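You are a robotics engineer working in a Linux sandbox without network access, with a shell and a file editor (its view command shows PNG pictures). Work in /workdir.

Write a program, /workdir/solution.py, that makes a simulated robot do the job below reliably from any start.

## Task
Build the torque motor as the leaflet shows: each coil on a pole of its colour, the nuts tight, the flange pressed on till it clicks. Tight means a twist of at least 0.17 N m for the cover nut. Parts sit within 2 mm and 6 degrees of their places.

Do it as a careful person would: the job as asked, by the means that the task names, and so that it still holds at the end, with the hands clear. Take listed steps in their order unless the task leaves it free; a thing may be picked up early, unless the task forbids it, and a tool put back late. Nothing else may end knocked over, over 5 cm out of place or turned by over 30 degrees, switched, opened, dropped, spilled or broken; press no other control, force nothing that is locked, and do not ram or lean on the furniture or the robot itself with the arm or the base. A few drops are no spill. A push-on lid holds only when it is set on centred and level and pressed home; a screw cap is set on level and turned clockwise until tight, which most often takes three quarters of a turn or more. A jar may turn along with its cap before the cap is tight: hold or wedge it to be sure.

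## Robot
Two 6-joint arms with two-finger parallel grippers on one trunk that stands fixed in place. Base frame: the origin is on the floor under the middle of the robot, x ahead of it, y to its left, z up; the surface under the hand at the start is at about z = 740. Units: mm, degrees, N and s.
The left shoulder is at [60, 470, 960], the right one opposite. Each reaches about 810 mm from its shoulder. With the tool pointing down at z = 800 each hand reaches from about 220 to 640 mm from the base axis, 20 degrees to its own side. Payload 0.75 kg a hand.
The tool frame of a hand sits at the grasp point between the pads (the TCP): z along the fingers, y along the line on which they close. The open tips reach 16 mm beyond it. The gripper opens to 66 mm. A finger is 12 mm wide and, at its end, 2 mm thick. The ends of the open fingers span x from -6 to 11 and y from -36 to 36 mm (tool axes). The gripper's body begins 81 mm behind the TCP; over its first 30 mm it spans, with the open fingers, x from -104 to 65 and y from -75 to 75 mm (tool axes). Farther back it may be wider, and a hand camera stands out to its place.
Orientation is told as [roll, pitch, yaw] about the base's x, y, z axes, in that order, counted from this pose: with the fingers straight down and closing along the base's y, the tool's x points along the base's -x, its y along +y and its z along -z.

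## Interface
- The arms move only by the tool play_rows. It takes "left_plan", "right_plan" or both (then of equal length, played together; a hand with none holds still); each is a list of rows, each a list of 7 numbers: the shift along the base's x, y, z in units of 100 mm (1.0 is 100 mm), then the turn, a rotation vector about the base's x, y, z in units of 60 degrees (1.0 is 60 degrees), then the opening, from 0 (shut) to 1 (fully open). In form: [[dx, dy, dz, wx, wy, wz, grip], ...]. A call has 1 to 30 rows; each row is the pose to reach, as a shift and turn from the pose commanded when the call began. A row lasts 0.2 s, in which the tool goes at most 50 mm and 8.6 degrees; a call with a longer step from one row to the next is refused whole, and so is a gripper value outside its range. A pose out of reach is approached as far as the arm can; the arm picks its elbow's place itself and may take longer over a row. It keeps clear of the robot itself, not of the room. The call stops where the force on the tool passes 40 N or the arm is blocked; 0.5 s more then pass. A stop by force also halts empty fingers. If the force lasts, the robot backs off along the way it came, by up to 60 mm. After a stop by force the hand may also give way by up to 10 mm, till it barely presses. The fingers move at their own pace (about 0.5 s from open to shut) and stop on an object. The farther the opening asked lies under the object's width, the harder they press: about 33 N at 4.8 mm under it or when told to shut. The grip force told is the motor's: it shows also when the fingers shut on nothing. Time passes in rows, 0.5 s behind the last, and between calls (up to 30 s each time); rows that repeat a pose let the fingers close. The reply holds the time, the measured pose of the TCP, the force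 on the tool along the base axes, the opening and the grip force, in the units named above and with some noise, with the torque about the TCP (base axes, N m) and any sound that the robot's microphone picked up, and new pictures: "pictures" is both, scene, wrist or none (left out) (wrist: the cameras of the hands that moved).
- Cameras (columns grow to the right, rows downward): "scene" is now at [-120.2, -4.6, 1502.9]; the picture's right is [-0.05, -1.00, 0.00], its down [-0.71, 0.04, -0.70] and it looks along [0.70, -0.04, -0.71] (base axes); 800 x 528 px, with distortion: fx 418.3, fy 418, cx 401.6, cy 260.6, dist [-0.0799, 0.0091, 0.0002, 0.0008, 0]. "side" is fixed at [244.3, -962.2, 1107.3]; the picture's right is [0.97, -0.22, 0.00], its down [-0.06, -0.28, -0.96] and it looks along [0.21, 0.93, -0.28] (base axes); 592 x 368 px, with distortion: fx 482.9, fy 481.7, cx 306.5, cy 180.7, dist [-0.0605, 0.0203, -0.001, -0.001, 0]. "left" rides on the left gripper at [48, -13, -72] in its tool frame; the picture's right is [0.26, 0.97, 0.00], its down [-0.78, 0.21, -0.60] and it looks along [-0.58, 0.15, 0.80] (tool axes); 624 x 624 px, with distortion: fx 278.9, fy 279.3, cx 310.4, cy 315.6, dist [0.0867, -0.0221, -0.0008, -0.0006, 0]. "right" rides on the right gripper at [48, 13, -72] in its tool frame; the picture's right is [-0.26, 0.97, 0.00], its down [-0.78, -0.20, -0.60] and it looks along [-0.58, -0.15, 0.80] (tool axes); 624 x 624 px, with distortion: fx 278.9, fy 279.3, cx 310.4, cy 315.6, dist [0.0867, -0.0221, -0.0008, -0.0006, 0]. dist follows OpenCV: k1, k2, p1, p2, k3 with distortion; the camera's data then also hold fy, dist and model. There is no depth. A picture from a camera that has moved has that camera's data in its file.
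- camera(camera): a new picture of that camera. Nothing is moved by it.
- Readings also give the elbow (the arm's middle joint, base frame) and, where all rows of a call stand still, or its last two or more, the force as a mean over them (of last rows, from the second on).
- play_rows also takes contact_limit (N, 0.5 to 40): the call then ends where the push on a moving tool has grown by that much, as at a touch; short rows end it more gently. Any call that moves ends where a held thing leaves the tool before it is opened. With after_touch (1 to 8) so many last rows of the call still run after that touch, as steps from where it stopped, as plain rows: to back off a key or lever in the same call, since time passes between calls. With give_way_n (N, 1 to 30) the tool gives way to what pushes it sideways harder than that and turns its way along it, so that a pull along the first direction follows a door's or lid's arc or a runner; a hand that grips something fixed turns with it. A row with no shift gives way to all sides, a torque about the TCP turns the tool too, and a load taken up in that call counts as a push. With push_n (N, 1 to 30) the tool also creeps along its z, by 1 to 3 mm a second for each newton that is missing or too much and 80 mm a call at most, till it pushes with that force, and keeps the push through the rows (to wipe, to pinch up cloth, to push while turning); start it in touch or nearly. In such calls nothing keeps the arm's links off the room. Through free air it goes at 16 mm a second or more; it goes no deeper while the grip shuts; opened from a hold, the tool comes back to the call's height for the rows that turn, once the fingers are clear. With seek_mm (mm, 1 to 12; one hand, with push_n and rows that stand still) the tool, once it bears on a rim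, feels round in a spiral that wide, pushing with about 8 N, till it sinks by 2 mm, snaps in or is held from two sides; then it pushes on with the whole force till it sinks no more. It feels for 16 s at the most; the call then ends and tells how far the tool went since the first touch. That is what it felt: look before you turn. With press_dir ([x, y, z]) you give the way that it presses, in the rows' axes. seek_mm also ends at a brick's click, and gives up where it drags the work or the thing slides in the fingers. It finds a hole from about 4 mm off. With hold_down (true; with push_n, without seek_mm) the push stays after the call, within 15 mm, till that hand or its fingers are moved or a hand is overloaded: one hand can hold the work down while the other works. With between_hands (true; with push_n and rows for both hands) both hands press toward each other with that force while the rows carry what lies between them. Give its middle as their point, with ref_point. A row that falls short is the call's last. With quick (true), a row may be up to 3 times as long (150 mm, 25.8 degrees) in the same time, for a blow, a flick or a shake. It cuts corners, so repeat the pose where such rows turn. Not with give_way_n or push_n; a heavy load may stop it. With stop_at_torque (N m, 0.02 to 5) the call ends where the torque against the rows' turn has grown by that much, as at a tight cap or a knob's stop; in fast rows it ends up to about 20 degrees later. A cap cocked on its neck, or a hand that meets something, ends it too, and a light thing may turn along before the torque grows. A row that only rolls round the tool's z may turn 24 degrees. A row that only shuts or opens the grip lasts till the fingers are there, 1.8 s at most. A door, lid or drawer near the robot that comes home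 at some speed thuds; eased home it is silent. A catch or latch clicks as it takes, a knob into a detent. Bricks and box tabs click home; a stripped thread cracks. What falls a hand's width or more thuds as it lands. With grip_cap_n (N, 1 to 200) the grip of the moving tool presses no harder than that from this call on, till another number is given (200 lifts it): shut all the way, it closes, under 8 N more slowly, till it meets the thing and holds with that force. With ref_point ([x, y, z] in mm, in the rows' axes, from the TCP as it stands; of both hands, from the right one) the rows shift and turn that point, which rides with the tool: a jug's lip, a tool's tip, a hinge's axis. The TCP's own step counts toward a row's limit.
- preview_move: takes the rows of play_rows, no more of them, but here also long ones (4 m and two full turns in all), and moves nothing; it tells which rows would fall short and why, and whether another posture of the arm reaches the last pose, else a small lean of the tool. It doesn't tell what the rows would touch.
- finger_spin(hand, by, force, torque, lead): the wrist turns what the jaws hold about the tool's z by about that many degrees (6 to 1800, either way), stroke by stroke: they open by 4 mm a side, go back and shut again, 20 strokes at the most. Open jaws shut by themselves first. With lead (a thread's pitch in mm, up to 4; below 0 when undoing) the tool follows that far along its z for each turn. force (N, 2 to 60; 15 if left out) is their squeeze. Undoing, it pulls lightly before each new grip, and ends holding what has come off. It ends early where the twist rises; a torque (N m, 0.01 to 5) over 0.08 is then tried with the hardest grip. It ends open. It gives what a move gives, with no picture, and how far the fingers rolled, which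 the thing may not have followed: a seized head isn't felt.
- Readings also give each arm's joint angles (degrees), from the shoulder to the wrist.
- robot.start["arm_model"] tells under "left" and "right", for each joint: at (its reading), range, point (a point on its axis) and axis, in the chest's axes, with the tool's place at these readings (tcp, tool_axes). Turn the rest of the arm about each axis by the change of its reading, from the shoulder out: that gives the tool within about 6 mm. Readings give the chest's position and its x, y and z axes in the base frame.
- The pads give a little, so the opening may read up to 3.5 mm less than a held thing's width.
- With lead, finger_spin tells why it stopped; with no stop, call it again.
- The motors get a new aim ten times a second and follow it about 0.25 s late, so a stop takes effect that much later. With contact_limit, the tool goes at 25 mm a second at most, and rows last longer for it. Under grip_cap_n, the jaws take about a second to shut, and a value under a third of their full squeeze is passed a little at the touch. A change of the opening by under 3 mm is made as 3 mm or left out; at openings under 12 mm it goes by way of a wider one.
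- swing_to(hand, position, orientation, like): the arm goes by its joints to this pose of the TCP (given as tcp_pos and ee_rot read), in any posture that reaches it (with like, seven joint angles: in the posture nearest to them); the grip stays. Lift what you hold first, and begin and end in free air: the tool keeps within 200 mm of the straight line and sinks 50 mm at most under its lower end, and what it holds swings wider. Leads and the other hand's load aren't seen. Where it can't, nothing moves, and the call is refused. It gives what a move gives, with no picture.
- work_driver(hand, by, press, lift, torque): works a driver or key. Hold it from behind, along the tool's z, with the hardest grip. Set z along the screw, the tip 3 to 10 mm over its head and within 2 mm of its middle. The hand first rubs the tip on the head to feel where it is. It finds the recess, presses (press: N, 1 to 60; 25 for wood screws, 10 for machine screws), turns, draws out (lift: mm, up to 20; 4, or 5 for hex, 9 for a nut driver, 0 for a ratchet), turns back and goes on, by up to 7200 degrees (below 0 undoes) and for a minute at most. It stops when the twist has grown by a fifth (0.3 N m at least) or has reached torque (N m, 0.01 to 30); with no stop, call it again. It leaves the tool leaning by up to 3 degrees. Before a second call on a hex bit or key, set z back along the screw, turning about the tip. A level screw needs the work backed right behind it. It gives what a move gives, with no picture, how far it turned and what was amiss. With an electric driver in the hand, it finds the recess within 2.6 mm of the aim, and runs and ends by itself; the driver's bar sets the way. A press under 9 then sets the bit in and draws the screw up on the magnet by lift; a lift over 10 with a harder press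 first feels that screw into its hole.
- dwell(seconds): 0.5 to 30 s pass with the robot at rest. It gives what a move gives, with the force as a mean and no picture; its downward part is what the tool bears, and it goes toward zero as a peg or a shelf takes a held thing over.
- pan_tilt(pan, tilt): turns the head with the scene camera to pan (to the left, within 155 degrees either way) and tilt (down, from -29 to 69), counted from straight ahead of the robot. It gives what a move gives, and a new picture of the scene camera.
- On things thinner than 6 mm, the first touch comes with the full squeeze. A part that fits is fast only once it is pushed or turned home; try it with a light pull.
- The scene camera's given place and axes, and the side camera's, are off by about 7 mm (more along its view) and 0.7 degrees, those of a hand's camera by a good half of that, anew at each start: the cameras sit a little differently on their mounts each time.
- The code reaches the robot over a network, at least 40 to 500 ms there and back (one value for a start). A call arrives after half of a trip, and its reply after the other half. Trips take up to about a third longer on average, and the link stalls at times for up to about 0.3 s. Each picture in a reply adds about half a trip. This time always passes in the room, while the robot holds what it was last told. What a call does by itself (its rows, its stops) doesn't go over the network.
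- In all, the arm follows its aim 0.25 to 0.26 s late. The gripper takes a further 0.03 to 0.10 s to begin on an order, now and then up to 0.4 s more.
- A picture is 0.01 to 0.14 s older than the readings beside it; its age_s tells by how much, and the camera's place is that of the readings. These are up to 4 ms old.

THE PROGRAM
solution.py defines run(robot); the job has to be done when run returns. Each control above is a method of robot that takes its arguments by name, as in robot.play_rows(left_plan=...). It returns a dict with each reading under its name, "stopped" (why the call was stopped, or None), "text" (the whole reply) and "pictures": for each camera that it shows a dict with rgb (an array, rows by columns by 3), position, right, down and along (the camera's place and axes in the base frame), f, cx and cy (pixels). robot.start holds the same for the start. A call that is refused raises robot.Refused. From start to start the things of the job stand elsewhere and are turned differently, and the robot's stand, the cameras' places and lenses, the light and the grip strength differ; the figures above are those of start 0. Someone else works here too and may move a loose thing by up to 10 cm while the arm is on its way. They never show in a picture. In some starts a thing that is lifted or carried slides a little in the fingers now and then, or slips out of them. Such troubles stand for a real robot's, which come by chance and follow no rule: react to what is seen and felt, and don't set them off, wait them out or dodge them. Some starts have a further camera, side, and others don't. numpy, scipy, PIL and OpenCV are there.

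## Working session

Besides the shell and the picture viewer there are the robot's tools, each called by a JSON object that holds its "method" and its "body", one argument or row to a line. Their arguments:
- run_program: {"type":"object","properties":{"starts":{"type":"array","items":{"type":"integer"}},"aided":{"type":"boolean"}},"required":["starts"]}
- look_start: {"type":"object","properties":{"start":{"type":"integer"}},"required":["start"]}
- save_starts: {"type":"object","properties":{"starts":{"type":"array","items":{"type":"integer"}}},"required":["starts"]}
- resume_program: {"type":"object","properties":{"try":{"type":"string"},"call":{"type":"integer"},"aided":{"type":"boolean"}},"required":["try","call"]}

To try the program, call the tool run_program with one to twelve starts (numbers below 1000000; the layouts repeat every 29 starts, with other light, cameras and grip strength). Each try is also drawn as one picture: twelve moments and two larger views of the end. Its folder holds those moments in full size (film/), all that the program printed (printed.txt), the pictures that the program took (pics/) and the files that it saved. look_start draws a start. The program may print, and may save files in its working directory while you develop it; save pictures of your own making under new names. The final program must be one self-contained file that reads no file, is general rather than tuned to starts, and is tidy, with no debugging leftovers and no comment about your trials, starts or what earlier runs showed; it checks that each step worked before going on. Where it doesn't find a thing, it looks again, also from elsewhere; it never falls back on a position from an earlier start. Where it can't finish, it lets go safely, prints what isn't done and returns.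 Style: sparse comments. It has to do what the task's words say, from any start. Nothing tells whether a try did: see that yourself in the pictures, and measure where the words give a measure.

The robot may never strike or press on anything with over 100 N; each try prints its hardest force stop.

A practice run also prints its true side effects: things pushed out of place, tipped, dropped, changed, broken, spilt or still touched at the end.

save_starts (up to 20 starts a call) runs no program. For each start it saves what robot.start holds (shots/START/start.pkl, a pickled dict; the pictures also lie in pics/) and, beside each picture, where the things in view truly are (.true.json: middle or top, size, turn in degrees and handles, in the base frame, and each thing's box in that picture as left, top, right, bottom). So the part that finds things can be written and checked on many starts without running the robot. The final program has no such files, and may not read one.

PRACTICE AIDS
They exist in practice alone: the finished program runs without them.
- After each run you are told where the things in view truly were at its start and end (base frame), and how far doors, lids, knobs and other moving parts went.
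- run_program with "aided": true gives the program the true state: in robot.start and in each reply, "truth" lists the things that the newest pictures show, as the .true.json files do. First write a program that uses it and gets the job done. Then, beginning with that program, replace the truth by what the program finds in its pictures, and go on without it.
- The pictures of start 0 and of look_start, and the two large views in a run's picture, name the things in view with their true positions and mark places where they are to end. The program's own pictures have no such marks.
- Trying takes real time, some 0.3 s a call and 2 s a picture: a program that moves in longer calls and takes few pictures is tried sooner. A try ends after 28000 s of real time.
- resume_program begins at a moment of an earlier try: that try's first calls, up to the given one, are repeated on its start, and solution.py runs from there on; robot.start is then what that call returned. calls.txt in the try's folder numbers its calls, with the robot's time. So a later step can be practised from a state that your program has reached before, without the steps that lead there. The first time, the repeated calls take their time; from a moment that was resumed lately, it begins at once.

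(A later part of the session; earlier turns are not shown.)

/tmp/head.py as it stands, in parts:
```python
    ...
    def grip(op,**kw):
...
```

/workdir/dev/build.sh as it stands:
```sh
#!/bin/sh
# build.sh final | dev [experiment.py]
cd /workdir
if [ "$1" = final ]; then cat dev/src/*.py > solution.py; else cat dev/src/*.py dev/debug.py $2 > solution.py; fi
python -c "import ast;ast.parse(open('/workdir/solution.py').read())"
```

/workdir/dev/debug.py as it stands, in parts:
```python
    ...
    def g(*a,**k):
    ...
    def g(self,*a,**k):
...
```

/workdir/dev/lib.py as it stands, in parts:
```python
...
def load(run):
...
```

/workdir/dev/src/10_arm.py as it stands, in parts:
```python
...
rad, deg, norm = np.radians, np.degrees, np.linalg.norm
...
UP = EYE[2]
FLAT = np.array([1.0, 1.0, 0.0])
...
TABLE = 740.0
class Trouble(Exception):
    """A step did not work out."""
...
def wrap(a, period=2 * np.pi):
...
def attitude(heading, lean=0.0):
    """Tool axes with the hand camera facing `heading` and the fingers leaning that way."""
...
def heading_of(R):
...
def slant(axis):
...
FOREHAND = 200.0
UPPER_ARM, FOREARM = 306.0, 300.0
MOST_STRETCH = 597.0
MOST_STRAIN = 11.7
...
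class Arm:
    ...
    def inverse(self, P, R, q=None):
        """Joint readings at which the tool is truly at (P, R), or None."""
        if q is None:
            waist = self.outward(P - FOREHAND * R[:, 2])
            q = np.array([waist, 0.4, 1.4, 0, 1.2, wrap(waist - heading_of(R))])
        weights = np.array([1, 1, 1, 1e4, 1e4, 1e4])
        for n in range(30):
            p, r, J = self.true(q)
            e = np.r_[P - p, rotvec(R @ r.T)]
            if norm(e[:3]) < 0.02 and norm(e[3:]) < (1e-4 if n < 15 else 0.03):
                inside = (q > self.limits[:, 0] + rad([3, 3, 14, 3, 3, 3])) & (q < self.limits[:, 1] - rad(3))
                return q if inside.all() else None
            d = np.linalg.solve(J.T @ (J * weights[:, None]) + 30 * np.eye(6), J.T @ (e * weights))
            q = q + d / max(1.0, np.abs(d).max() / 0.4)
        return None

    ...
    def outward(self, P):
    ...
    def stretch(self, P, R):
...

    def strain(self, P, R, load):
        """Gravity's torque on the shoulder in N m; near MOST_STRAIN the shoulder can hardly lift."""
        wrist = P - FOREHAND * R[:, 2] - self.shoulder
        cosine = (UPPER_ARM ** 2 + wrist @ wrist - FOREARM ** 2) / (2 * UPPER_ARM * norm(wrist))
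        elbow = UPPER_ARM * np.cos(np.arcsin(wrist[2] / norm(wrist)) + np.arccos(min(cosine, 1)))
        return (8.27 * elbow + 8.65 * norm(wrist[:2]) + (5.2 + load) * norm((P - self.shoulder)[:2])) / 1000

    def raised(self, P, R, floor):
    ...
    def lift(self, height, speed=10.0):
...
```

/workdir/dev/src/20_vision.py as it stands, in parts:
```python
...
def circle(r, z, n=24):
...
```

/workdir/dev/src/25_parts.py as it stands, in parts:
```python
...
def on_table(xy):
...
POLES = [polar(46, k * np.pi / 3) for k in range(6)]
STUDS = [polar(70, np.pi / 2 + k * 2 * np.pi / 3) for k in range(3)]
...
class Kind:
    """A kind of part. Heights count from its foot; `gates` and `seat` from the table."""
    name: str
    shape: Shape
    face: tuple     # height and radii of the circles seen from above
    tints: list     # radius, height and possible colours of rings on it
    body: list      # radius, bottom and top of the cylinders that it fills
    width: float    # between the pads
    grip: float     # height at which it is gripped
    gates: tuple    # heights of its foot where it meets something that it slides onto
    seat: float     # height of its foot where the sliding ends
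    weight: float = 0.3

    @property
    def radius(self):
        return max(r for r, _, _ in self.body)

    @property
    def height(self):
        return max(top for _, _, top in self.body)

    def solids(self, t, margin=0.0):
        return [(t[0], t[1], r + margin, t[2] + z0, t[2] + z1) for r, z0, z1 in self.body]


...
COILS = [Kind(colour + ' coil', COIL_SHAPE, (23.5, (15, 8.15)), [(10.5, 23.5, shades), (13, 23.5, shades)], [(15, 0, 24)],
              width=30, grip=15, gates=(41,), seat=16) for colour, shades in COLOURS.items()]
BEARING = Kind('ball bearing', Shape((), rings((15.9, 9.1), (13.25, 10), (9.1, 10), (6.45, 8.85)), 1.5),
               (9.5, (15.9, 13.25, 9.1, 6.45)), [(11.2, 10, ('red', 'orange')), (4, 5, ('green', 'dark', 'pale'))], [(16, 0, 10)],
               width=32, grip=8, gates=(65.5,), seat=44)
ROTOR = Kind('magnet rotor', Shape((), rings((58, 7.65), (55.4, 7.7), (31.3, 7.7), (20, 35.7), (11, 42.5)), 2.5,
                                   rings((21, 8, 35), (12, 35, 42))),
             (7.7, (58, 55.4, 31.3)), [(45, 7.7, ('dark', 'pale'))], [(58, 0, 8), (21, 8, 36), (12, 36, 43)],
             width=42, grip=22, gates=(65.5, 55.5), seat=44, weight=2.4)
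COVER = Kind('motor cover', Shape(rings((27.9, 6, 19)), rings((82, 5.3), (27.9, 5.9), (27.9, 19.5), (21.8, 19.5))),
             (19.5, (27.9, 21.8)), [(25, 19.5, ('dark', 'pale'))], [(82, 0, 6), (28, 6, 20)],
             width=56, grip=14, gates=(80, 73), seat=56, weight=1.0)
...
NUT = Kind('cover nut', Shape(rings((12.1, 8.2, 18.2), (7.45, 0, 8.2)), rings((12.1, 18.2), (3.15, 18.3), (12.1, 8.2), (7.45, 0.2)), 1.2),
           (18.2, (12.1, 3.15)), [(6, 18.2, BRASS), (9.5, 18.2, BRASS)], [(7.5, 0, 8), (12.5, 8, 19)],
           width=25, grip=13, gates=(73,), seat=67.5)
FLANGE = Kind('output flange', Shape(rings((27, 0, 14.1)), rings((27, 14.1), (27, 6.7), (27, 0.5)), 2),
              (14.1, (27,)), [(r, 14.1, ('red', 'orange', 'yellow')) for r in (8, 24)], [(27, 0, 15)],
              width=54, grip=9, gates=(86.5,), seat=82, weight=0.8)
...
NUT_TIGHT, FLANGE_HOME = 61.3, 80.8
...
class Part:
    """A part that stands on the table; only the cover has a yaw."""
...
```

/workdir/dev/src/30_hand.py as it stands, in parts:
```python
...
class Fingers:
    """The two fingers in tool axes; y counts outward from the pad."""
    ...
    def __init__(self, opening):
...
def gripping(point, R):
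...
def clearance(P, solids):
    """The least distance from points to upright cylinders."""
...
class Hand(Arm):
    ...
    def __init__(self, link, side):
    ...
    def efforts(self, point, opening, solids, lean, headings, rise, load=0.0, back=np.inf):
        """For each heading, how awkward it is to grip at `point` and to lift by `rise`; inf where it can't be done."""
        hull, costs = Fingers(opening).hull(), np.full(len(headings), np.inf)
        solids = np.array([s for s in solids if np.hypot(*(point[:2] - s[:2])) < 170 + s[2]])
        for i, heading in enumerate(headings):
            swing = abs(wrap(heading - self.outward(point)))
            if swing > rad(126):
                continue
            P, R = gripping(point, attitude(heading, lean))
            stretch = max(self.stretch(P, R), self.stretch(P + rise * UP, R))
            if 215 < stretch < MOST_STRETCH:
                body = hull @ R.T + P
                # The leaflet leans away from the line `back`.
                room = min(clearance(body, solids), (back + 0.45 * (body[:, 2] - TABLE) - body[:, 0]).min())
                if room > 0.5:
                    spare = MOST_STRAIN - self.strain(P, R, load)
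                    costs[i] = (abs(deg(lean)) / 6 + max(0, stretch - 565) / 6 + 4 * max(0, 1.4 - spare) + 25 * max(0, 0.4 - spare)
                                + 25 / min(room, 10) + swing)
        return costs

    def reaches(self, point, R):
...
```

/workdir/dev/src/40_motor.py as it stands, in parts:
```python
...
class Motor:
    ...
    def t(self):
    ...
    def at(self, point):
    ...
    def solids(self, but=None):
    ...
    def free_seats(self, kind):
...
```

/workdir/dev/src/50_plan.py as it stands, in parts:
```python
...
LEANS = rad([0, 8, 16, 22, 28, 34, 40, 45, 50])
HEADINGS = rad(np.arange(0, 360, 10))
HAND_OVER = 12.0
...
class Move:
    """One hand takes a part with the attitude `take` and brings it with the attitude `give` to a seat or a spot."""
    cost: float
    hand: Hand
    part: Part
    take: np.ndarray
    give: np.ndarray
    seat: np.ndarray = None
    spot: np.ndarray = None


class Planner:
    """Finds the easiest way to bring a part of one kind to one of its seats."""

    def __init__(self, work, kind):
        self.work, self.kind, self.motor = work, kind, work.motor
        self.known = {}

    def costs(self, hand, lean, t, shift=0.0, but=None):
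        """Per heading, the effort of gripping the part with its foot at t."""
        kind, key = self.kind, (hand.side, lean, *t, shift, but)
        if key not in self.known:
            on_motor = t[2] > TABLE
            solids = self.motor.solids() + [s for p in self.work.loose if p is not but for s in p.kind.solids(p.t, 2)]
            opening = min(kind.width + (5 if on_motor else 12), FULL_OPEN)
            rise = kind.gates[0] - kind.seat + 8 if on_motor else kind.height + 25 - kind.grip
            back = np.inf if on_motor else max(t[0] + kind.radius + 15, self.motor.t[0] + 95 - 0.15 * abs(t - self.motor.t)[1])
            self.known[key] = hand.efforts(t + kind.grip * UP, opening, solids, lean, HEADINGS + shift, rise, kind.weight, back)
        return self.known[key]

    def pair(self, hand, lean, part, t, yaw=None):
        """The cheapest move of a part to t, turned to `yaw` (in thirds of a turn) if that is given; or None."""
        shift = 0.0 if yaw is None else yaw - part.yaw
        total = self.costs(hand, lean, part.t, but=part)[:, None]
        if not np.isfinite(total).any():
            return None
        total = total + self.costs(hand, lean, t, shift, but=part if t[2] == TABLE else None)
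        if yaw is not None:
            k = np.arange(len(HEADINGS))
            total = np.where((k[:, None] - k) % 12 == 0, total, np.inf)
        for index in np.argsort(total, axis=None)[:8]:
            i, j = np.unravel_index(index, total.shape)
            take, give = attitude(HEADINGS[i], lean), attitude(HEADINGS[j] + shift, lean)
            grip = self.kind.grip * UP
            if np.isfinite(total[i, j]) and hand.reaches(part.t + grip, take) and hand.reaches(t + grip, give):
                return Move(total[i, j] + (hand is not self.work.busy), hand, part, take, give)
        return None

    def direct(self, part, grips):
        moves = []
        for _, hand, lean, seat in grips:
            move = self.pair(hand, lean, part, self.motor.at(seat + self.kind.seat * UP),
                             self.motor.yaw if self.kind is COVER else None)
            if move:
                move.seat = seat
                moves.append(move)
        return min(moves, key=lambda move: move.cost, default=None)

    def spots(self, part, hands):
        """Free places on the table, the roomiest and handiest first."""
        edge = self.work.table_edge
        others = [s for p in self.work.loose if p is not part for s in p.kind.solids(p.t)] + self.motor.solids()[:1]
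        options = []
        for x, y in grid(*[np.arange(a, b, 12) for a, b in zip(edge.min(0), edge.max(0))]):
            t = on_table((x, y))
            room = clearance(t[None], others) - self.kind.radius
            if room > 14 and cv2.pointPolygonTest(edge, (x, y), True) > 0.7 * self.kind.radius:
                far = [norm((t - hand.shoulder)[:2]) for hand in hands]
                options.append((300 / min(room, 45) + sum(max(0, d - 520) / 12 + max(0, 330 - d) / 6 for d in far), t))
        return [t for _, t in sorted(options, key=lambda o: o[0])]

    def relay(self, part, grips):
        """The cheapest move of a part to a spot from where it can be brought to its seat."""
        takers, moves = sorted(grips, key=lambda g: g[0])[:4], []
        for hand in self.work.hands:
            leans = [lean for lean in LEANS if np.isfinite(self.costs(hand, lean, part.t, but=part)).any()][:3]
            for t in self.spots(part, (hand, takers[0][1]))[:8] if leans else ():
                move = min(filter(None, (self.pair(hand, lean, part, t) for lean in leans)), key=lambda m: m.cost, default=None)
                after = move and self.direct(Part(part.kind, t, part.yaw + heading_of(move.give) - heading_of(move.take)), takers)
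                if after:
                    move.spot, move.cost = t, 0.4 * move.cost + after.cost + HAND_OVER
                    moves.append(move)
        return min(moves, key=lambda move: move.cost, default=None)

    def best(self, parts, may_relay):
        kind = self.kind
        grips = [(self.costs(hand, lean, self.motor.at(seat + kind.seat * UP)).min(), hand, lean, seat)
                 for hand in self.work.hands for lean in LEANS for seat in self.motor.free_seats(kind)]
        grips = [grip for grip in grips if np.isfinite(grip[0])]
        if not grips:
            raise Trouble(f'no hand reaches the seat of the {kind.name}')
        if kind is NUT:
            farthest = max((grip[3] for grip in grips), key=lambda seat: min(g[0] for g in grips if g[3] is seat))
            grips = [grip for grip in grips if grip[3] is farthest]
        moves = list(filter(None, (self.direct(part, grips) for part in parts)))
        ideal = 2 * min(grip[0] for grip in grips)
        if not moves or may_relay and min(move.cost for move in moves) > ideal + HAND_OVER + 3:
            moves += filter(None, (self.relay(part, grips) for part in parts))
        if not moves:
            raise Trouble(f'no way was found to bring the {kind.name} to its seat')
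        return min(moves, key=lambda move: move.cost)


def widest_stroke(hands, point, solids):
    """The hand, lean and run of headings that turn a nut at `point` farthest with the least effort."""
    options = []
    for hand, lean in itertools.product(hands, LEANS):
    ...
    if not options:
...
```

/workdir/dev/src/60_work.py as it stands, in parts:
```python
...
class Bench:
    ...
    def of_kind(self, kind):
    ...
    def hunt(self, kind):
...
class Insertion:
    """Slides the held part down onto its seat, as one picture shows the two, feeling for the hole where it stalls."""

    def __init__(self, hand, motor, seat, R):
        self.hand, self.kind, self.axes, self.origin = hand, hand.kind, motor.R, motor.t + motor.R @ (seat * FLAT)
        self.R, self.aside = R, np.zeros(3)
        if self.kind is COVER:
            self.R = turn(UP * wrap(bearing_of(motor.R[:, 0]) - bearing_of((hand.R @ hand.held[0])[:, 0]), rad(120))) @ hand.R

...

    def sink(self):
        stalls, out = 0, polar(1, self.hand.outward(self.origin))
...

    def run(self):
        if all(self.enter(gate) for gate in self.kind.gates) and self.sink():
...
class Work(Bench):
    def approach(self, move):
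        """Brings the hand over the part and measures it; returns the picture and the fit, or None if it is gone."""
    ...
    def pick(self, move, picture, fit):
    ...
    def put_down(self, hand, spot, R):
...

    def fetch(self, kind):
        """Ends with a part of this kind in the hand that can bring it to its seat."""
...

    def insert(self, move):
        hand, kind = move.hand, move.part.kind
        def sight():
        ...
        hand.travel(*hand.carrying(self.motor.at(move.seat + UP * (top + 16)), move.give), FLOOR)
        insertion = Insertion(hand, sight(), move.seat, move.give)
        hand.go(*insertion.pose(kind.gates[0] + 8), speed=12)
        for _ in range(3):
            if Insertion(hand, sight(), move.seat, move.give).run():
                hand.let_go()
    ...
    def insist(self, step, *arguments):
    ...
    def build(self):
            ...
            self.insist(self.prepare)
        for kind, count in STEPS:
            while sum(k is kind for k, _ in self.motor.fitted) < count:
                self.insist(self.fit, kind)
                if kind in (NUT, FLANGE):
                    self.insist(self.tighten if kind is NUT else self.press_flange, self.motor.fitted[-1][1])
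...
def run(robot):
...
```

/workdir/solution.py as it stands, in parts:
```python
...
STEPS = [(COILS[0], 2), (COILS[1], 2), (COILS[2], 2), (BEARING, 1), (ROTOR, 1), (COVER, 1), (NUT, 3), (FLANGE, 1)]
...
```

View /workdir/start0/pics/000_scene.png

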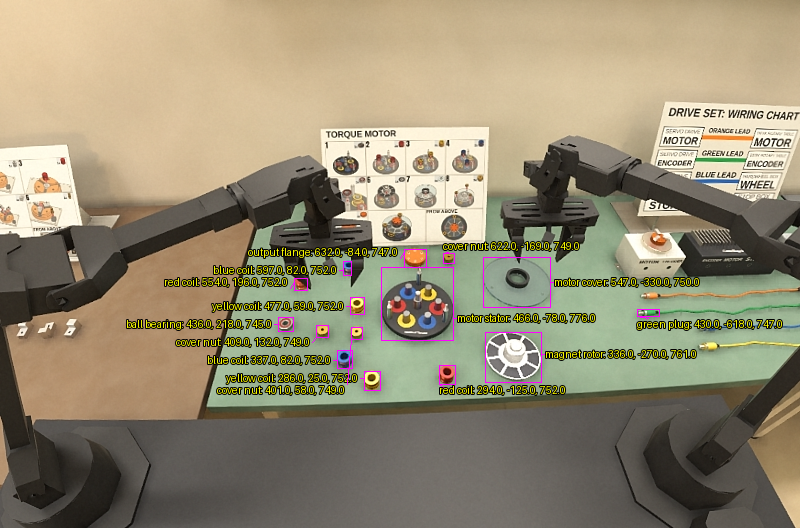

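```bash
cd /workdir; cat > /tmp/dbgplan.py <<'E'
exec(open('/workdir/dev/lib.py').read())
import types,time
L=pickle.load(open('dev/layouts.pkl','rb'))
def trace(*a): print(*a)
KINDS={k.name:k for k in COILS+[BEARING,ROTOR,COVER,NUT,FLANGE]}
for s in map(int,sys.argv[1:]):
    st=pickle.load(open(f'shots/{s}/start.pkl','rb')); w=Work(types.SimpleNamespace(start=st)); t0=time.time()
    m=[t for t in L[s] if t['name']=='motor stator'][0]; w.calibration.places.append(np.r_[m['centre'][:2],rad(m['yaw'])])
    for k in range(6): w.motor.votes[k,k%3]=1
    w.loose=[Part(KINDS[t['name']],on_table(t['centre']),rad(t['yaw'])) for t in L[s] if t['name'] in KINDS]
    things = [part.t + circle(part.kind.radius, 0) for part in w.loose] + [w.motor.t + circle(82, 0)]
    w.table_edge = cv2.convexHull(np.vstack(things)[:, :2].astype(np.float32))[:, 0]
    out=[f'{s}:']
    try:
      for kind,n in STEPS:
        for _ in range(n):
            may=True
            for _ in range(3):
                pl=Planner(w,kind); mv=pl.best(w.of_kind(kind),may); w.busy=mv.hand; out.append(f"{kind.name.split()[-1][:2]}{mv.hand.side[0].upper()}{slant(-mv.take[:,2]):.0f}"+(f'[{mv.cost:.0f}]' if mv.cost>34 else '')+('>' if mv.spot is not None else ''))
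                if mv.spot is None: break
                mv.part.t=mv.spot; mv.part.yaw+=heading_of(mv.give)-heading_of(mv.take); may=False
            w.loose.remove(mv.part)
            w.motor.fitted.append((kind,mv.seat+UP*(NUT_TIGHT if kind is NUT else kind.seat)))
    except Trouble as e:
        print(*out,e)
        for h in w.hands:
            for part in w.of_kind(kind): print(h.side,'take',part.t[:2],np.array([pl.costs(h,l,part.t,but=part).min() for l in LEANS]))
            for seat in w.motor.free_seats(kind): print(h.side,'give',w.motor.at(seat)[:2],np.array([pl.costs(h,l,w.motor.at(seat+kind.seat*UP)).min() for l in LEANS]))
        print(np.array(pl.spots(w.of_kind(kind)[0],w.hands))[:10,:2].tolist())
E
python /tmp/dbgplan.py 0 22 25 28
```

```text
0: coR0 coL22 coR0 coR34 coR16 coL40 beL34 roR8 coR8 nuR22 nuL16 nuR22 no way was found to bring the output flange to its seat
left take [632. -84.] [inf inf inf inf inf inf inf inf inf]
left give [466. -78.] [  inf   inf   inf   inf 22.74 13.73 13.08 13.26 13.52]
right take [632. -84.] [  inf   inf   inf   inf   inf 29.5  30.89 26.45 23.12]
right give [466. -78.] [ 5.36  4.27  5.8   6.92  8.03  9.1  10.13 10.96 11.76]
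[[295.1283264160156, -3.298492431640625], [295.1283264160156, 8.701507568359375], [295.1283264160156, -15.298492431640625], [307.1283264160156, -3.298492431640625], [307.1283264160156, 8.701507568359375], [295.1283264160156, 20.701507568359375], [307.1283264160156, -15.298492431640625], [307.1283264160156, 20.701507568359375], [295.1283264160156, -27.298492431640625], [319.1283264160156, -3.298492431640625]]
22: coL0> coR22 no way was found to bring the red coil to its seat
left take [482. 300.] [ 2.53  3.87  5.2   6.2   7.2   8.2   9.2  10.03 10.87]
left give [660.89 -64.79] [inf inf inf inf inf inf inf inf inf]
right take [482. 300.] [inf inf inf inf inf inf inf inf inf]
right give [660.89 -64.79] [  inf   inf   inf   inf   inf   inf 39.03   inf   inf]
[[359.1283264160156, 7.701507568359375], [359.1283264160156, 19.701507568359375], [359.1283264160156, 31.701507568359375], [359.1283264160156, 43.701507568359375], [359.1283264160156, -4.298492431640625], [371.1283264160156, 7.701507568359375], [359.1283264160156, 55.701507568359375], [371.1283264160156, 43.701507568359375], [371.1283264160156, -4.298492431640625], [371.1283264160156, 19.701507568359375]]
25: coL34 no way was found to bring the red coil to its seat
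left take [530. 389.] [ 2.5   3.84  5.17  6.17  7.17  8.17  9.17 10.   10.84]
left give [616.15 -12.78] [  inf   inf   inf   inf   inf   inf   inf 56.99   inf]
right take [530. 389.] [inf inf inf inf inf inf inf inf inf]
right give [616.15 -12.78] [inf inf inf inf inf inf inf inf inf]
[[392.1283264160156, -106.29849243164062], [404.1283264160156, -106.29849243164062], [416.1283264160156, -94.29849243164062], [392.1283264160156, -118.29849243164062], [404.1283264160156, -94.29849243164062], [416.1283264160156, -106.29849243164062], [392.1283264160156, -94.29849243164062], [428.1283264160156, -94.29849243164062], [404.1283264160156, -118.29849243164062], [428.1283264160156, -106.29849243164062]]
28: coR16 coL16 coL8 coL22 coL16 coL22 beL16 roR40 coR22 nuL34 nuR0 no way was found to bring the cover nut to its seat
left take [587.   4.] [inf inf inf inf inf inf inf inf inf]
left give [430.    82.62] [ 2.56  3.9   5.23  6.23  7.23  8.23  9.23 10.06 10.9 ]
right take [587.   4.] [inf inf inf inf inf inf inf inf inf]
right give [430.    82.62] [  inf   inf   inf 14.22 10.6   9.5   9.64 10.07 10.9 ]
[[295.4961853027344, -0.298492431640625], [295.4961853027344, 11.701507568359375], [295.4961853027344, -12.298492431640625], [307.4961853027344, -0.298492431640625], [307.4961853027344, 11.701507568359375], [307.4961853027344, -12.298492431640625], [295.4961853027344, 23.701507568359375], [295.4961853027344, -24.298492431640625], [307.4961853027344, 23.701507568359375], [307.4961853027344, -24.298492431640625]]
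```

```bash
cd /workdir; python - <<'E'
import re
f='dev/src/50_plan.py'; s=open(f).read()
old=s[s.index("        for index in np.argsort(total, axis=None)[:8]:"):s.index("    def direct(self, part, grips):")]
new='''        while np.isfinite(total).any():
            i, j = np.unravel_index(total.argmin(), total.shape)
            take, give = attitude(HEADINGS[i], lean), attitude(HEADINGS[j] + shift, lean)
            if not hand.reaches(part.t + self.kind.grip * UP, take):
                total[i] = takes[i] = np.inf
            elif not hand.reaches(t + self.kind.grip * UP, give):
                total[:, j] = gives[j] = np.inf
            else:
                return Move(total[i, j] + (hand is not self.work.busy), hand, part, take, give)
        return None

'''
s=s.replace(old,new)
s=s.replace('''        total = self.costs(hand, lean, part.t, but=part)[:, None]
        if not np.isfinite(total).any():
            return None
        total = total + self.costs(hand, lean, t, shift, but=part if t[2] == TABLE else None)
''','''        takes = self.costs(hand, lean, part.t, but=part)
        if not np.isfinite(takes).any():
            return None
        gives = self.costs(hand, lean, t, shift, but=part if t[2] == TABLE else None)
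        total = takes[:, None] + gives
''')
open(f,'w').write(s)
E
python /tmp/dbgplan.py 0 22 25 28
```

```text
0: coR0 coL22 coR0 coR34 coR16 coL40 beL34 roR8 coR8 nuR22 nuL16 nuR22 no way was found to bring the output flange to its seat
left take [632. -84.] [inf inf inf inf inf inf inf inf inf]
left give [466. -78.] [  inf   inf   inf   inf 22.74 13.73 13.08 13.26 13.52]
right take [632. -84.] [inf inf inf inf inf inf inf inf inf]
right give [466. -78.] [ 5.36  4.27  5.8   6.92  8.03  9.1  10.13 10.96 11.76]
[[295.1283264160156, -3.298492431640625], [295.1283264160156, 8.701507568359375], [295.1283264160156, -15.298492431640625], [307.1283264160156, -3.298492431640625], [307.1283264160156, 8.701507568359375], [295.1283264160156, 20.701507568359375], [307.1283264160156, -15.298492431640625], [307.1283264160156, 20.701507568359375], [295.1283264160156, -27.298492431640625], [319.1283264160156, -3.298492431640625]]
22: coL0> coR22 no way was found to bring the red coil to its seat
left take [482. 300.] [ 2.53  3.87  5.2   6.2   7.2   8.2   9.2  10.03 10.87]
left give [660.89 -64.79] [inf inf inf inf inf inf inf inf inf]
right take [482. 300.] [inf inf inf inf inf inf inf inf inf]
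right give [660.89 -64.79] [inf inf inf inf inf inf inf inf inf]
[[359.1283264160156, 7.701507568359375], [359.1283264160156, 19.701507568359375], [359.1283264160156, 31.701507568359375], [359.1283264160156, 43.701507568359375], [359.1283264160156, -4.298492431640625], [371.1283264160156, 7.701507568359375], [359.1283264160156, 55.701507568359375], [371.1283264160156, 43.701507568359375], [371.1283264160156, -4.298492431640625], [371.1283264160156, 19.701507568359375]]
25: coL34 no way was found to bring the red coil to its seat
left take [530. 389.] [ 2.5   3.84  5.17  6.17  7.17  8.17  9.17 10.35 10.84]
left give [616.15 -12.78] [inf inf inf inf inf inf inf inf inf]
right take [530. 389.] [inf inf inf inf inf inf inf inf inf]
right give [616.15 -12.78] [inf inf inf inf inf inf inf inf inf]
[[392.1283264160156, -106.29849243164062], [404.1283264160156, -106.29849243164062], [416.1283264160156, -94.29849243164062], [392.1283264160156, -118.29849243164062], [404.1283264160156, -94.29849243164062], [416.1283264160156, -106.29849243164062], [392.1283264160156, -94.29849243164062], [428.1283264160156, -94.29849243164062], [404.1283264160156, -118.29849243164062], [428.1283264160156, -106.29849243164062]]
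28: coR16 coL16 coL8 coL22 coL16 coL22 beL16 roR40 coR22 nuL28 nuR0 no way was found to bring the cover nut to its seat
left take [587.   4.] [inf inf inf inf inf inf inf inf inf]
left give [430.    82.62] [ 2.56  3.9   5.23  6.23  7.23  8.23  9.23 10.06 10.9 ]
right take [587.   4.] [inf inf inf inf inf inf inf inf inf]
right give [430.    82.62] [  inf   inf   inf 14.22 10.6   9.5   9.64 10.07 10.9 ]
[[295.4961853027344, -0.298492431640625], [295.4961853027344, 11.701507568359375], [295.4961853027344, -12.298492431640625], [307.4961853027344, -0.298492431640625], [307.4961853027344, 11.701507568359375], [307.4961853027344, -12.298492431640625], [295.4961853027344, 23.701507568359375], [295.4961853027344, -24.298492431640625], [307.4961853027344, 23.701507568359375], [307.4961853027344, -24.298492431640625]]
```

```bash
cd /workdir; cat >> /tmp/dbgplan.py <<'E'
        print('limits',deg(w.hands[0].limits).tolist())
        def rawinv(h,P,R):
            lim=h.limits; h.limits=np.array([[-9,9]]*6); q=h.inverse(P,R); h.limits=lim; return q
        for h in w.hands:
          for what,t,but in [('take',p.t,p) for p in w.of_kind(kind)]+[('give',w.motor.at(seat+kind.seat*UP),None) for seat in w.motor.free_seats(kind)]:
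            for l in LEANS:
                pl=Planner(w,kind); c=pl.costs(h,l,t,but=but)
                if np.isfinite(c).any() and not any(h.reaches(t+kind.grip*UP,attitude(hd,l)) for hd in HEADINGS[np.isfinite(c)]):
                    for hd in HEADINGS[np.isfinite(c)]:
                        P,R=gripping(t+kind.grip*UP,attitude(hd,l)); q=rawinv(h,P,R); print(h.side,what,round(deg(l)),round(deg(wrap(hd-h.outward(t)))),round(h.stretch(P,R)),None if q is None else deg(q),round(c[np.argmin(abs(HEADINGS-hd))],1))
E
python /tmp/dbgplan.py 0 22 25 | grep -v '^\[\['
```

```text
0: coR0 coL22 coR0 coR34 coR16 coL40 beL34 roR8 coR8 nuR22 nuL16 nuR22 no way was found to bring the output flange to its seat
left take [632. -84.] [inf inf inf inf inf inf inf inf inf]
left give [466. -78.] [  inf   inf   inf   inf 22.74 13.73 13.08 13.26 13.52]
right take [632. -84.] [inf inf inf inf inf inf inf inf inf]
right give [466. -78.] [ 5.36  4.27  5.8   6.92  8.03  9.1  10.13 10.96 11.76]
limits [[-175.0, 175.0], [-104.0, 70.0], [2.0, 178.0], [-175.0, 175.0], [-105.00000000000001, 126.0], [-175.0, 175.0]]
right take 34 26 589 [ 29.06  68.84  38.16  23.74  45.53 -43.61] 29.5
right take 40 36 589 [ 26.33  70.11  38.16  37.31  47.05 -63.68] 30.9
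right take 45 36 580 [ 25.39  68.27  44.48  47.3   42.48 -73.6 ] 26.5
right take 50 36 573 [ 24.5   67.47  48.98  58.32  39.93 -84.44] 23.1
right take 50 46 595 [ 22.78  75.05  33.11  53.17  53.54 -83.46] 36.3
22: coL0> coR22 no way was found to bring the red coil to its seat
left take [482. 300.] [ 2.53  3.87  5.2   6.2   7.2   8.2   9.2  10.03 10.87]
left give [660.89 -64.79] [inf inf inf inf inf inf inf inf inf]
right take [482. 300.] [inf inf inf inf inf inf inf inf inf]
right give [660.89 -64.79] [inf inf inf inf inf inf inf inf inf]
limits [[-175.0, 175.0], [-104.0, 70.0], [2.0, 178.0], [-175.0, 175.0], [-105.00000000000001, 126.0], [-175.0, 175.0]]
right give 40 -14 597 [ 37.12  71.46  31.08 -17.09  40.04  26.47] 39.0
25: coL34 no way was found to bring the red coil to its seat
left take [530. 389.] [ 2.5   3.84  5.17  6.17  7.17  8.17  9.17 10.35 10.84]
left give [616.15 -12.78] [inf inf inf inf inf inf inf inf inf]
right take [530. 389.] [inf inf inf inf inf inf inf inf inf]
right give [616.15 -12.78] [inf inf inf inf inf inf inf inf inf]
limits [[-175.0, 175.0], [-104.0, 70.0], [2.0, 178.0], [-175.0, 175.0], [-105.00000000000001, 126.0], [-175.0, 175.0]]
left give 45 11 594 [ 43.67  71.26  33.84 -18.32  32.09  25.4 ] 57.0
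```

```bash
cd /workdir; cat > /tmp/t2.py <<'E'
exec(open('/workdir/dev/lib.py').read())
import types,time
L=pickle.load(open('dev/layouts.pkl','rb'))
KINDS={k.name:k for k in COILS+[BEARING,ROTOR,COVER,NUT,FLANGE]}
st=pickle.load(open(f'shots/0/start.pkl','rb')); w=Work(types.SimpleNamespace(start=st))
for h in w.hands: h.limits=h.limits.copy(); h.limits[1,1]=rad(90)
def low(point,opening,solids,back=np.inf):
    out=[]
    for h in w.hands:
        hull=Fingers(opening).hull()
        for l in rad(np.arange(0,56,5)):
            for sw in rad(np.arange(-80,81,4)):
                P,R=gripping(point,attitude(h.outward(point)+sw,l))
                if h.stretch(P,R)>600: continue
                body=hull@R.T+P; room=min(clearance(body,solids),(back + 0.45 * (body[:, 2] - TABLE) - body[:, 0]).min())
                if room<1: continue
                wr=P-200*R[:,2]-h.shoulder; e=np.arcsin(wr[2]/norm(wr))+np.arccos((306**2+wr@wr-300**2)/(2*306*norm(wr)))
                out.append((round(78.7-deg(e),1),h.side,round(deg(l)),round(deg(sw)),round(room,1),round(h.strain(P,R,0.3),1)))
    return min(out,default=(99,))
for s in range(29):
    w.motor.fitted=[]
    m=[t for t in L[s] if t['name']=='motor stator'][0]; w.calibration.places.append(np.r_[m['centre'][:2],rad(m['yaw'])])
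    bare=w.motor.solids()
    w.motor.fitted=[(COILS[0],p+UP*16) for p in POLES]; coils=w.motor.solids()
    w.motor.fitted+=[(ROTOR,UP*44),(COVER,UP*56)]; cov=w.motor.solids()
    w.motor.fitted+=[(NUT,p+UP*61.3) for p in STUDS]; full=w.motor.solids()
    for t in L[s]:
        if t['name'] in KINDS:
            k=KINDS[t['name']]; p=on_table(t['centre'])
            if min(norm((p-h.shoulder)[:2]) for h in w.hands)<630: continue
            back=max(p[0] + k.radius + 15, w.motor.t[0] + 95 - 0.15 * abs(p - w.motor.t)[1])
            a=low(p+k.grip*UP,min(k.width+12,66),bare,back); b=low(p+k.grip*UP,min(k.width+12,66),full if k in(NUT,FLANGE) else coils,back)
            if b[0]>63: print(s,k.name,p[:2],a,b)
    for pole in POLES:
        p=w.motor.at(pole)
        if min(norm((p-h.shoulder)[:2]) for h in w.hands)<660: continue
        a=low(p+31*UP,35,bare)
        if a[0]>63: print(s,'pole',p[:2].round(),a,low(p+37*UP,35,bare),low(p+43*UP,35,bare))
E
python /tmp/t2.py | sed 's/np.float64//g'
```

```text
0 output flange [632. -84.] ((58.9), 'right', 50, 0, (2.8), (10.7)) ((65.3), 'right', 50, 32, (1.3), (11.1))
6 output flange [644.  47.] ((64.8), 'left', 55, 0, (19.5), (11.1)) ((64.8), 'left', 55, 0, (19.5), (11.1))
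15 pole [628. -34.] ((65.6), 'right', 40, 0, (1.9), (11.4)) ((60.7), 'right', 50, 0, (3.0), (11.1)) ((59.2), 'right', 55, 0, (3.5), (11.0))
22 pole [661. -65.] ((70.4), 'right', 40, -12, (2.1), (11.6)) ((64.8), 'right', 50, -16, (1.9), (11.4)) ((63.1), 'right', 55, -16, (2.7), (11.2))
22 pole [635. -27.] ((70.1), 'right', 40, 8, (2.2), (11.6)) ((64.3), 'right', 50, 12, (2.0), (11.3)) ((62.5), 'right', 55, 12, (1.9), (11.2))
23 yellow coil [655.  57.] ((64.7), 'left', 55, 0, (17.5), (11.2)) ((64.7), 'left', 55, 0, (17.5), (11.2))
24 ball bearing [611.   9.] ((64.4), 'left', 55, 0, (13.5), (11.1)) ((64.4), 'left', 55, 0, (13.5), (11.1))
25 pole [616. -13.] (99,) ((67.4), 'left', 50, 12, (2.5), (11.5)) ((65.2), 'left', 55, 12, (2.4), (11.4))
28 cover nut [587.   4.] ((61.1), 'left', 50, 4, (2.0), (11.0)) (99,)
```

```bash
cd /workdir; python - <<'E'
def sub(f,old,new,n=1):
    s=open(f).read(); assert s.count(old)>=1,(f,old); assert n!=1 or s.count(old)==1,(f,old,s.count(old)); open(f,'w').write(s.replace(old,new))
f='dev/src/10_arm.py'
sub(f,"(q < self.limits[:, 1] - rad(3))","(q < self.limits[:, 1] - rad([3, 0, 3, 3, 3, 3]))")
sub(f,'''    def strain(self, P, R, load):
        """Gravity's torque on the shoulder in N m; near MOST_STRAIN the shoulder can hardly lift."""
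        wrist = P - FOREHAND * R[:, 2] - self.shoulder
        cosine = (UPPER_ARM ** 2 + wrist @ wrist - FOREARM ** 2) / (2 * UPPER_ARM * norm(wrist))
        elbow = UPPER_ARM * np.cos(np.arcsin(wrist[2] / norm(wrist)) + np.arccos(min(cosine, 1)))
        return (8.27 * elbow + 8.65 * norm(wrist[:2]) + (5.2 + load) * norm((P - self.shoulder)[:2])) / 1000
''','''    def elevation(self, P, R):
        """The upper arm's angle above the level."""
        wrist = P - FOREHAND * R[:, 2] - self.shoulder
        cosine = (UPPER_ARM ** 2 + wrist @ wrist - FOREARM ** 2) / (2 * UPPER_ARM * norm(wrist))
        return np.arcsin(wrist[2] / norm(wrist)) + np.arccos(min(cosine, 1))

    def shoulder_room(self, P, R):
        """Degrees by which the shoulder could still sink."""
        return deg(self.limits[1, 1] - self.zero[1] + self.offsets[1] + self.elevation(P, R) - self.elevation(*self.home))

    def strain(self, P, R, load):
        """Gravity's torque on the shoulder in N m; near MOST_STRAIN the shoulder can hardly lift."""
        wrist, tool = (norm((point - self.shoulder)[:2]) for point in (P - FOREHAND * R[:, 2], P))
        return (8.27 * UPPER_ARM * np.cos(self.elevation(P, R)) + 8.65 * wrist + (5.2 + load) * tool) / 1000
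''')
f='dev/src/30_hand.py'
sub(f,'''            if 215 < stretch < MOST_STRETCH:
''','''            if 215 < stretch < MOST_STRETCH and self.shoulder_room(P, R) > 1.2:
''')
sub(f,'''                                + 25 / min(room, 10) + swing)''','''                                + 3 * max(0, 5 - self.shoulder_room(P, R)) + 25 / min(room, 10) + swing)''')
f='dev/src/25_parts.py'
sub(f,'''    weight: float = 0.3
''','''    weight: float = 0.3
    slides: tuple = (0,)    # heights over the seat from which it may slide down by itself
''')
sub(f,"gates=(41,), seat=16)","gates=(41,), seat=16, slides=(0, 6, 12))")
f='dev/src/50_plan.py'
sub(f,'''    seat: np.ndarray = None
    spot''','''    seat: np.ndarray = None
    slide: float = 0.0
    spot''')
sub(f,'''    def __init__(self, work, kind):
        self.work, self.kind, self.motor = work, kind, work.motor
        self.known = {}
''','''    def __init__(self, work, kind, to_come=()):
        self.work, self.kind, self.motor = work, kind, work.motor
        self.solids, self.known = self.motor.solids() + list(to_come), {}
''')
sub(f,"solids = self.motor.solids() + [s for p in self.work.loose if p is not but","solids = self.solids + [s for p in self.work.loose if p is not but")
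sub(f,"rise = kind.gates[0] - kind.seat + 8 if on_motor","rise = TABLE + kind.gates[0] + 8 - t[2] if on_motor")
s=open(f).read()
a=s.index("    def direct(self"); b=s.index("    def spots(self")
s=s[:a]+'''    def ease(self, part):
        """The least effort with which a part can be taken."""
        return min(self.costs(hand, lean, part.t, but=part).min() for hand in self.work.hands for lean in LEANS)

    def grips(self):
        """The ways to hold a part on a free seat as (effort, hand, lean, seat, slide), easiest first."""
        kind, grips = self.kind, []
        for hand, lean, seat in itertools.product(self.work.hands, LEANS, self.motor.free_seats(kind)):
            cost, slide = min((self.costs(hand, lean, self.motor.at(seat + (kind.seat + slide) * UP)).min() + slide, slide)
                              for slide in kind.slides)
            if np.isfinite(cost):
                grips.append((cost, hand, lean, seat, slide))
        if not grips:
            raise Trouble(f'no hand reaches the seat of the {kind.name}')
        hardest = max((grip[3] for grip in grips), key=lambda seat: min(g[0] for g in grips if g[3] is seat))
        return sorted((grip for grip in grips if grip[3] is hardest or kind is not NUT), key=lambda grip: grip[0])

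    def direct(self, part, grips):
        moves = []
        for _, hand, lean, seat, slide in grips:
            move = self.pair(hand, lean, part, self.motor.at(seat + (self.kind.seat + slide) * UP),
                             self.motor.yaw if self.kind is COVER else None)
            if move:
                move.seat, move.slide, move.cost = seat, slide, move.cost + slide
                moves.append(move)
        return min(moves, key=lambda move: move.cost, default=None)

'''+s[b:]
sub_=s.replace("takers, moves = sorted(grips, key=lambda g: g[0])[:4], []","takers, moves = grips[:5], []"); assert sub_!=s; s=sub_
a=s.index("    def best(self"); b=s.index("def widest_stroke")
s=s[:a]+'''    def best(self, parts, relay):
        """`relay` tells whether the part is set down on the way: 'never', 'always' or 'if easier'."""
        grips = self.grips()
        moves = [] if relay == 'always' else list(filter(None, (self.direct(part, grips) for part in parts)))
        if not moves or relay != 'never' and min(move.cost for move in moves) > 2 * grips[0][0] + HAND_OVER + 3:
            moves += filter(None, (self.relay(part, grips) for part in parts))
        if not moves:
            raise Trouble(f'no way was found to bring the {self.kind.name} to its seat')
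        return min(moves, key=lambda move: move.cost)


'''+s[b:]
open(f,'w').write(s)
E
cat > dev/test_plan.py <<'E'
exec(open('/workdir/dev/lib.py').read())
import types,time
L=pickle.load(open('dev/layouts.pkl','rb'))
def trace(*a): print(*a)
KINDS={k.name:k for k in COILS+[BEARING,ROTOR,COVER,NUT,FLANGE]}
for s in map(int,sys.argv[1:]):
    rng=np.random.default_rng(s)
    st=pickle.load(open(f'shots/{s%29}/start.pkl','rb')); w=Work(types.SimpleNamespace(start=st)); t0=time.time()
    if s>28:
        for h in w.hands: h.offsets=rad(rng.normal(0,1.5,6))
    m=[t for t in L[s%29] if t['name']=='motor stator'][0]; w.calibration.places.append(np.r_[m['centre'][:2],rad(m['yaw'])])
    for k in range(6): w.motor.votes[k,k%3]=1
    w.loose=[Part(KINDS[t['name']],on_table(t['centre']),rad(t['yaw'])) for t in L[s%29] if t['name'] in KINDS]
    things = [part.t + circle(part.kind.radius, 0) for part in w.loose] + [w.motor.t + circle(82, 0)]
    w.table_edge = cv2.convexHull(np.vstack(things)[:, :2].astype(np.float32))[:, 0]
    out=[f'{s}({s%29}):']
    def go(kind,parts,may):
        mv=Planner(w,kind).best(parts,may); w.busy=mv.hand; out.append(f"{kind.name.split()[-1][:2]}{mv.hand.side[0].upper()}{slant(-mv.take[:,2]):.0f}"+(f'+{mv.slide}' if mv.slide else '')+(f'[{mv.cost:.0f}]' if mv.cost>34 else '')+('>' if mv.spot is not None else ''))
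        if mv.spot is not None: mv.part.t=mv.spot; mv.part.yaw+=heading_of(mv.give)-heading_of(mv.take)
        return mv
    try:
      for kind,n in STEPS:
        if kind is COVER:
            to_come = COVER.solids(w.motor.at(COVER.seat * UP)) + [s for stud in STUDS for s in NUT.solids(w.motor.at(stud + NUT_TIGHT * UP))]
            for p in w.of_kind(NUT)+w.of_kind(FLANGE):
                if Planner(w,p.kind,to_come).ease(p)>Planner(w,p.kind).ease(p)+8: out.append('early'); go(p.kind,[p],'always')
        for _ in range(n):
            may='if easier'
            for _ in range(3):
                mv=go(kind,w.of_kind(kind),may); may='never'
                if mv.spot is None: break
            w.loose.remove(mv.part)
            if kind is NUT:
                h,l,hs=widest_stroke(w.hands,w.motor.at(mv.seat+UP*(NUT_TIGHT+NUT.grip)),w.motor.solids()); out.append(f'({h.side[0]}{deg(l):.0f}/{deg(np.ptp(hs)):.0f})')
            w.motor.fitted.append((kind,mv.seat+UP*(NUT_TIGHT if kind is NUT else kind.seat)))
    except Trouble as e: out.append(f'!!! {e}')
    print(*out,f'{time.time()-t0:.0f}s',flush=True)
E
export OMP_NUM_THREADS=1 OPENBLAS_NUM_THREADS=1; (python dev/test_plan.py 0 22 25 28 15 11 14 > /tmp/p1.txt &  python dev/test_plan.py 29 51 54 57 3 6 9 21 23 > /tmp/p2.txt; wait); cat /tmp/p1.txt /tmp/p2.txt
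```

```text
0(0): coR0 coL22 coR0 coR34 coR16 coL40 beL34 roR8 early flR40> coR8 nuR22 (r22/144) nuL16 (r8/176) nuR22 (r0/240) flR0 8s
22(22): coL0> coR22 coL0[69]> coR45+6[55] coR28+6 coL0[62]> coR50+12[48] coR34 coL50[37] beL0[36]> beR34 roR45[47] coR40 nuR50 (l50/56) nuR50 (r45/40) nuR16 (r22/136) flL0[37]> flR40 6s
25(25): coL34 coL50+6[60] coR34 coL34 coL40 coL0[37]> coR34 beL40 roR50[50] coR45 nuR45 (r50/64) nuL28 (l40/104) nuL34 (r28/128) flL40 4s
28(28): coR16 coL16 coL8 coL22 coL16 coL22 beL16 roR40 early nuR45[41]> coR22 nuL28 (l34/96) nuR0 (r0/240) nuL0 (l0/160) flL16 9s
15(15): coR22 coR45+12[38] coR28 coL45 coL45 coL28[51]> coR34+6 beL0> beR34 roR50[39] coR34 nuL50 (l50/32) nuR28 (r40/112) nuR22 (r28/128) flL0[35]> flR34 6s
11(11): coR16 coL40 coR34 coL28[41]> coR34 coR16 coL40 beL40 roR50 coR28 nuR45 (r50/72) nuL28 (l22/104) nuR8 (r8/200) flL40 6s
14(14): coL28 coL28 coL16 coL34+6 coL16 coL40+12[37] beL28 roR45[45] coR40 nuR34 (r45/88) nuL22 (l28/116) nuL22 (r22/128) flL28 5s
29(0): coR0 coL22 coR0 coR34 coR16 coL40 beL34 roR8 early flR40> coR8 nuR22 (r22/144) nuL16 (r8/176) nuR22 (r0/240) flR0 8s
51(22): coL0> coR22 coL0[64]> coR45+6[50] coR28 coL0[62]> coR50+12[48] coR34 coL50+6[39] beL0[36]> beR34 roR45[47] coR40 nuR50 (l50/48) nuR50 (r45/40) nuR16 (r22/136) flL0[37]> flR40 8s
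54(25): coL34 coL50+6[61] coR34 coL34 coL40 coL0[37]> coR34 beL40 roR50[52] coR45 nuR45 (r45/64) nuL28 (l40/100) nuL34 (r28/128) flL40 4s
57(28): coR16 coL16 coL8 coL22 coL16 coL22 beL16 roR40 early nuR45[41]> coR22 nuL28 (l34/96) nuR0 (r0/240) nuL0 (l0/160) flL16 10s
3(3): coL0 coL22 coL0 coL16 coL8 coL16 beL0 roR0[44]> roL40 coR0> coL28 nuL16 (l22/120) nuL8 (l8/160) nuL0 (l0/172) flL8 10s
6(6): coR16 coR34 coR8 coL0[45]> coR28+6 coR28 coL0[35]> coR28 beR45 roR34 coR22 nuR40 (r45/72) nuR22 (r28/128) nuR8 (r0/240) flL50[42]> flR22 6s
9(9): coR45 coL22[36]> coR28 coR8 coL0> coR22 coL8> coR0 coL8[38]> coR22 beL0> beR16 roR28 coR16 nuR34 (r45/96) nuR16 (r16/152) nuR34 (r0/240) flL22> flR16 8s
21(21): coL16 coL34 coL8 coL28 coL16 coL22 beL22 roR0[61]> roL45[48] coR50 nuL34 (l45/88) nuL22 (r34/112) nuL0 (l0/168) flL22 7s
23(23): coL8 coL34 coL16 coL50+6[39] coR8 coL16 beL28 roR22 coR16 nuL22 (l28/104) nuR0 (r0/240) nuR40 (r0/240) flL22 10s
```

```bash
cd /workdir; python - <<'E'
def sub(f,old,new,n=1):
    s=open(f).read(); assert s.count(old)>=1,(f,old); assert n!=1 or s.count(old)==1,(f,old,s.count(old)); open(f,'w').write(s.replace(old,new))
f='dev/src/60_work.py'
sub(f,'''    def __init__(self, hand, motor, seat, R):
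        self.hand, self.kind, self.axes, self.origin = hand, hand.kind, motor.R, motor.t + motor.R @ (seat * FLAT)
        self.R, self.aside = R, np.zeros(3)
''','''    def __init__(self, move, motor):
        hand = self.hand = move.hand
        self.kind, self.axes, self.origin = hand.kind, motor.R, motor.t + motor.R @ move.seat
        self.R, self.aside, self.bottom = move.give, np.zeros(3), hand.kind.seat + move.slide
''')
s=open(f).read(); a=s.index("    def sink(self"); b=s.index("    def run(self)"); s=s[:a]+s[a:b].replace('self.kind.seat','self.bottom')+s[b:]; open(f,'w').write(s)
sub(f,"insertion = Insertion(hand, sight(), move.seat, move.give)","insertion = Insertion(move, sight())")
sub(f,"if Insertion(hand, sight(), move.seat, move.give).run():","if Insertion(move, sight()).run():")
s=open(f).read(); a=s.index("    def fetch(self"); b=s.index("    def insert(self")
s=s[:a]+'''    def take(self, move, relay):
        """Picks the part up if it still lies as planned, and sets it down if that is the plan; returns the move made."""
        seen = self.approach(move)
        if seen is None:
            return None
        better = Planner(self, move.part.kind).best([move.part], relay)
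        if better.hand is not move.hand or abs(slant(-better.take[:, 2]) - slant(-move.take[:, 2])) > 12:
            return None
        self.pick(better, *seen)
        if better.spot is not None:
            self.put_down(better.hand, better.spot, better.give)
        return better

    def fetch(self, kind):
        """Ends with a part of this kind in the hand that can bring it to its seat."""
        relay = 'if easier'
        for _ in range(8):
            if not self.of_kind(kind):
                self.hunt(kind)
            move = self.take(Planner(self, kind).best(self.of_kind(kind), relay), relay)
            if move and move.spot is None:
                return move
            relay = 'never' if move else relay
        raise Trouble(f'the {kind.name} could not be taken')

    def clear_the_way(self):
        """Moves the parts that the cover and the nuts would put out of reach."""
        to_come = COVER.solids(self.motor.at(COVER.seat * UP))
        to_come += [solid for stud in STUDS for solid in NUT.solids(self.motor.at(stud + NUT_TIGHT * UP))]
        for _ in range(6):
            for part in self.of_kind(NUT) + self.of_kind(FLANGE):
                if Planner(self, part.kind, to_come).ease(part) > Planner(self, part.kind).ease(part) + 8:
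                    self.take(Planner(self, part.kind).best([part], 'always'), 'always')
                    break
            else:
                return

'''+s[b:]; open(f,'w').write(s)
sub(f,'''        for kind, count in STEPS:
            while''','''        for kind, count in STEPS:
            if kind is COVER:
                self.insist(self.clear_the_way)
            while''')
E
dev/build.sh dev
```

```text
(no output)
```

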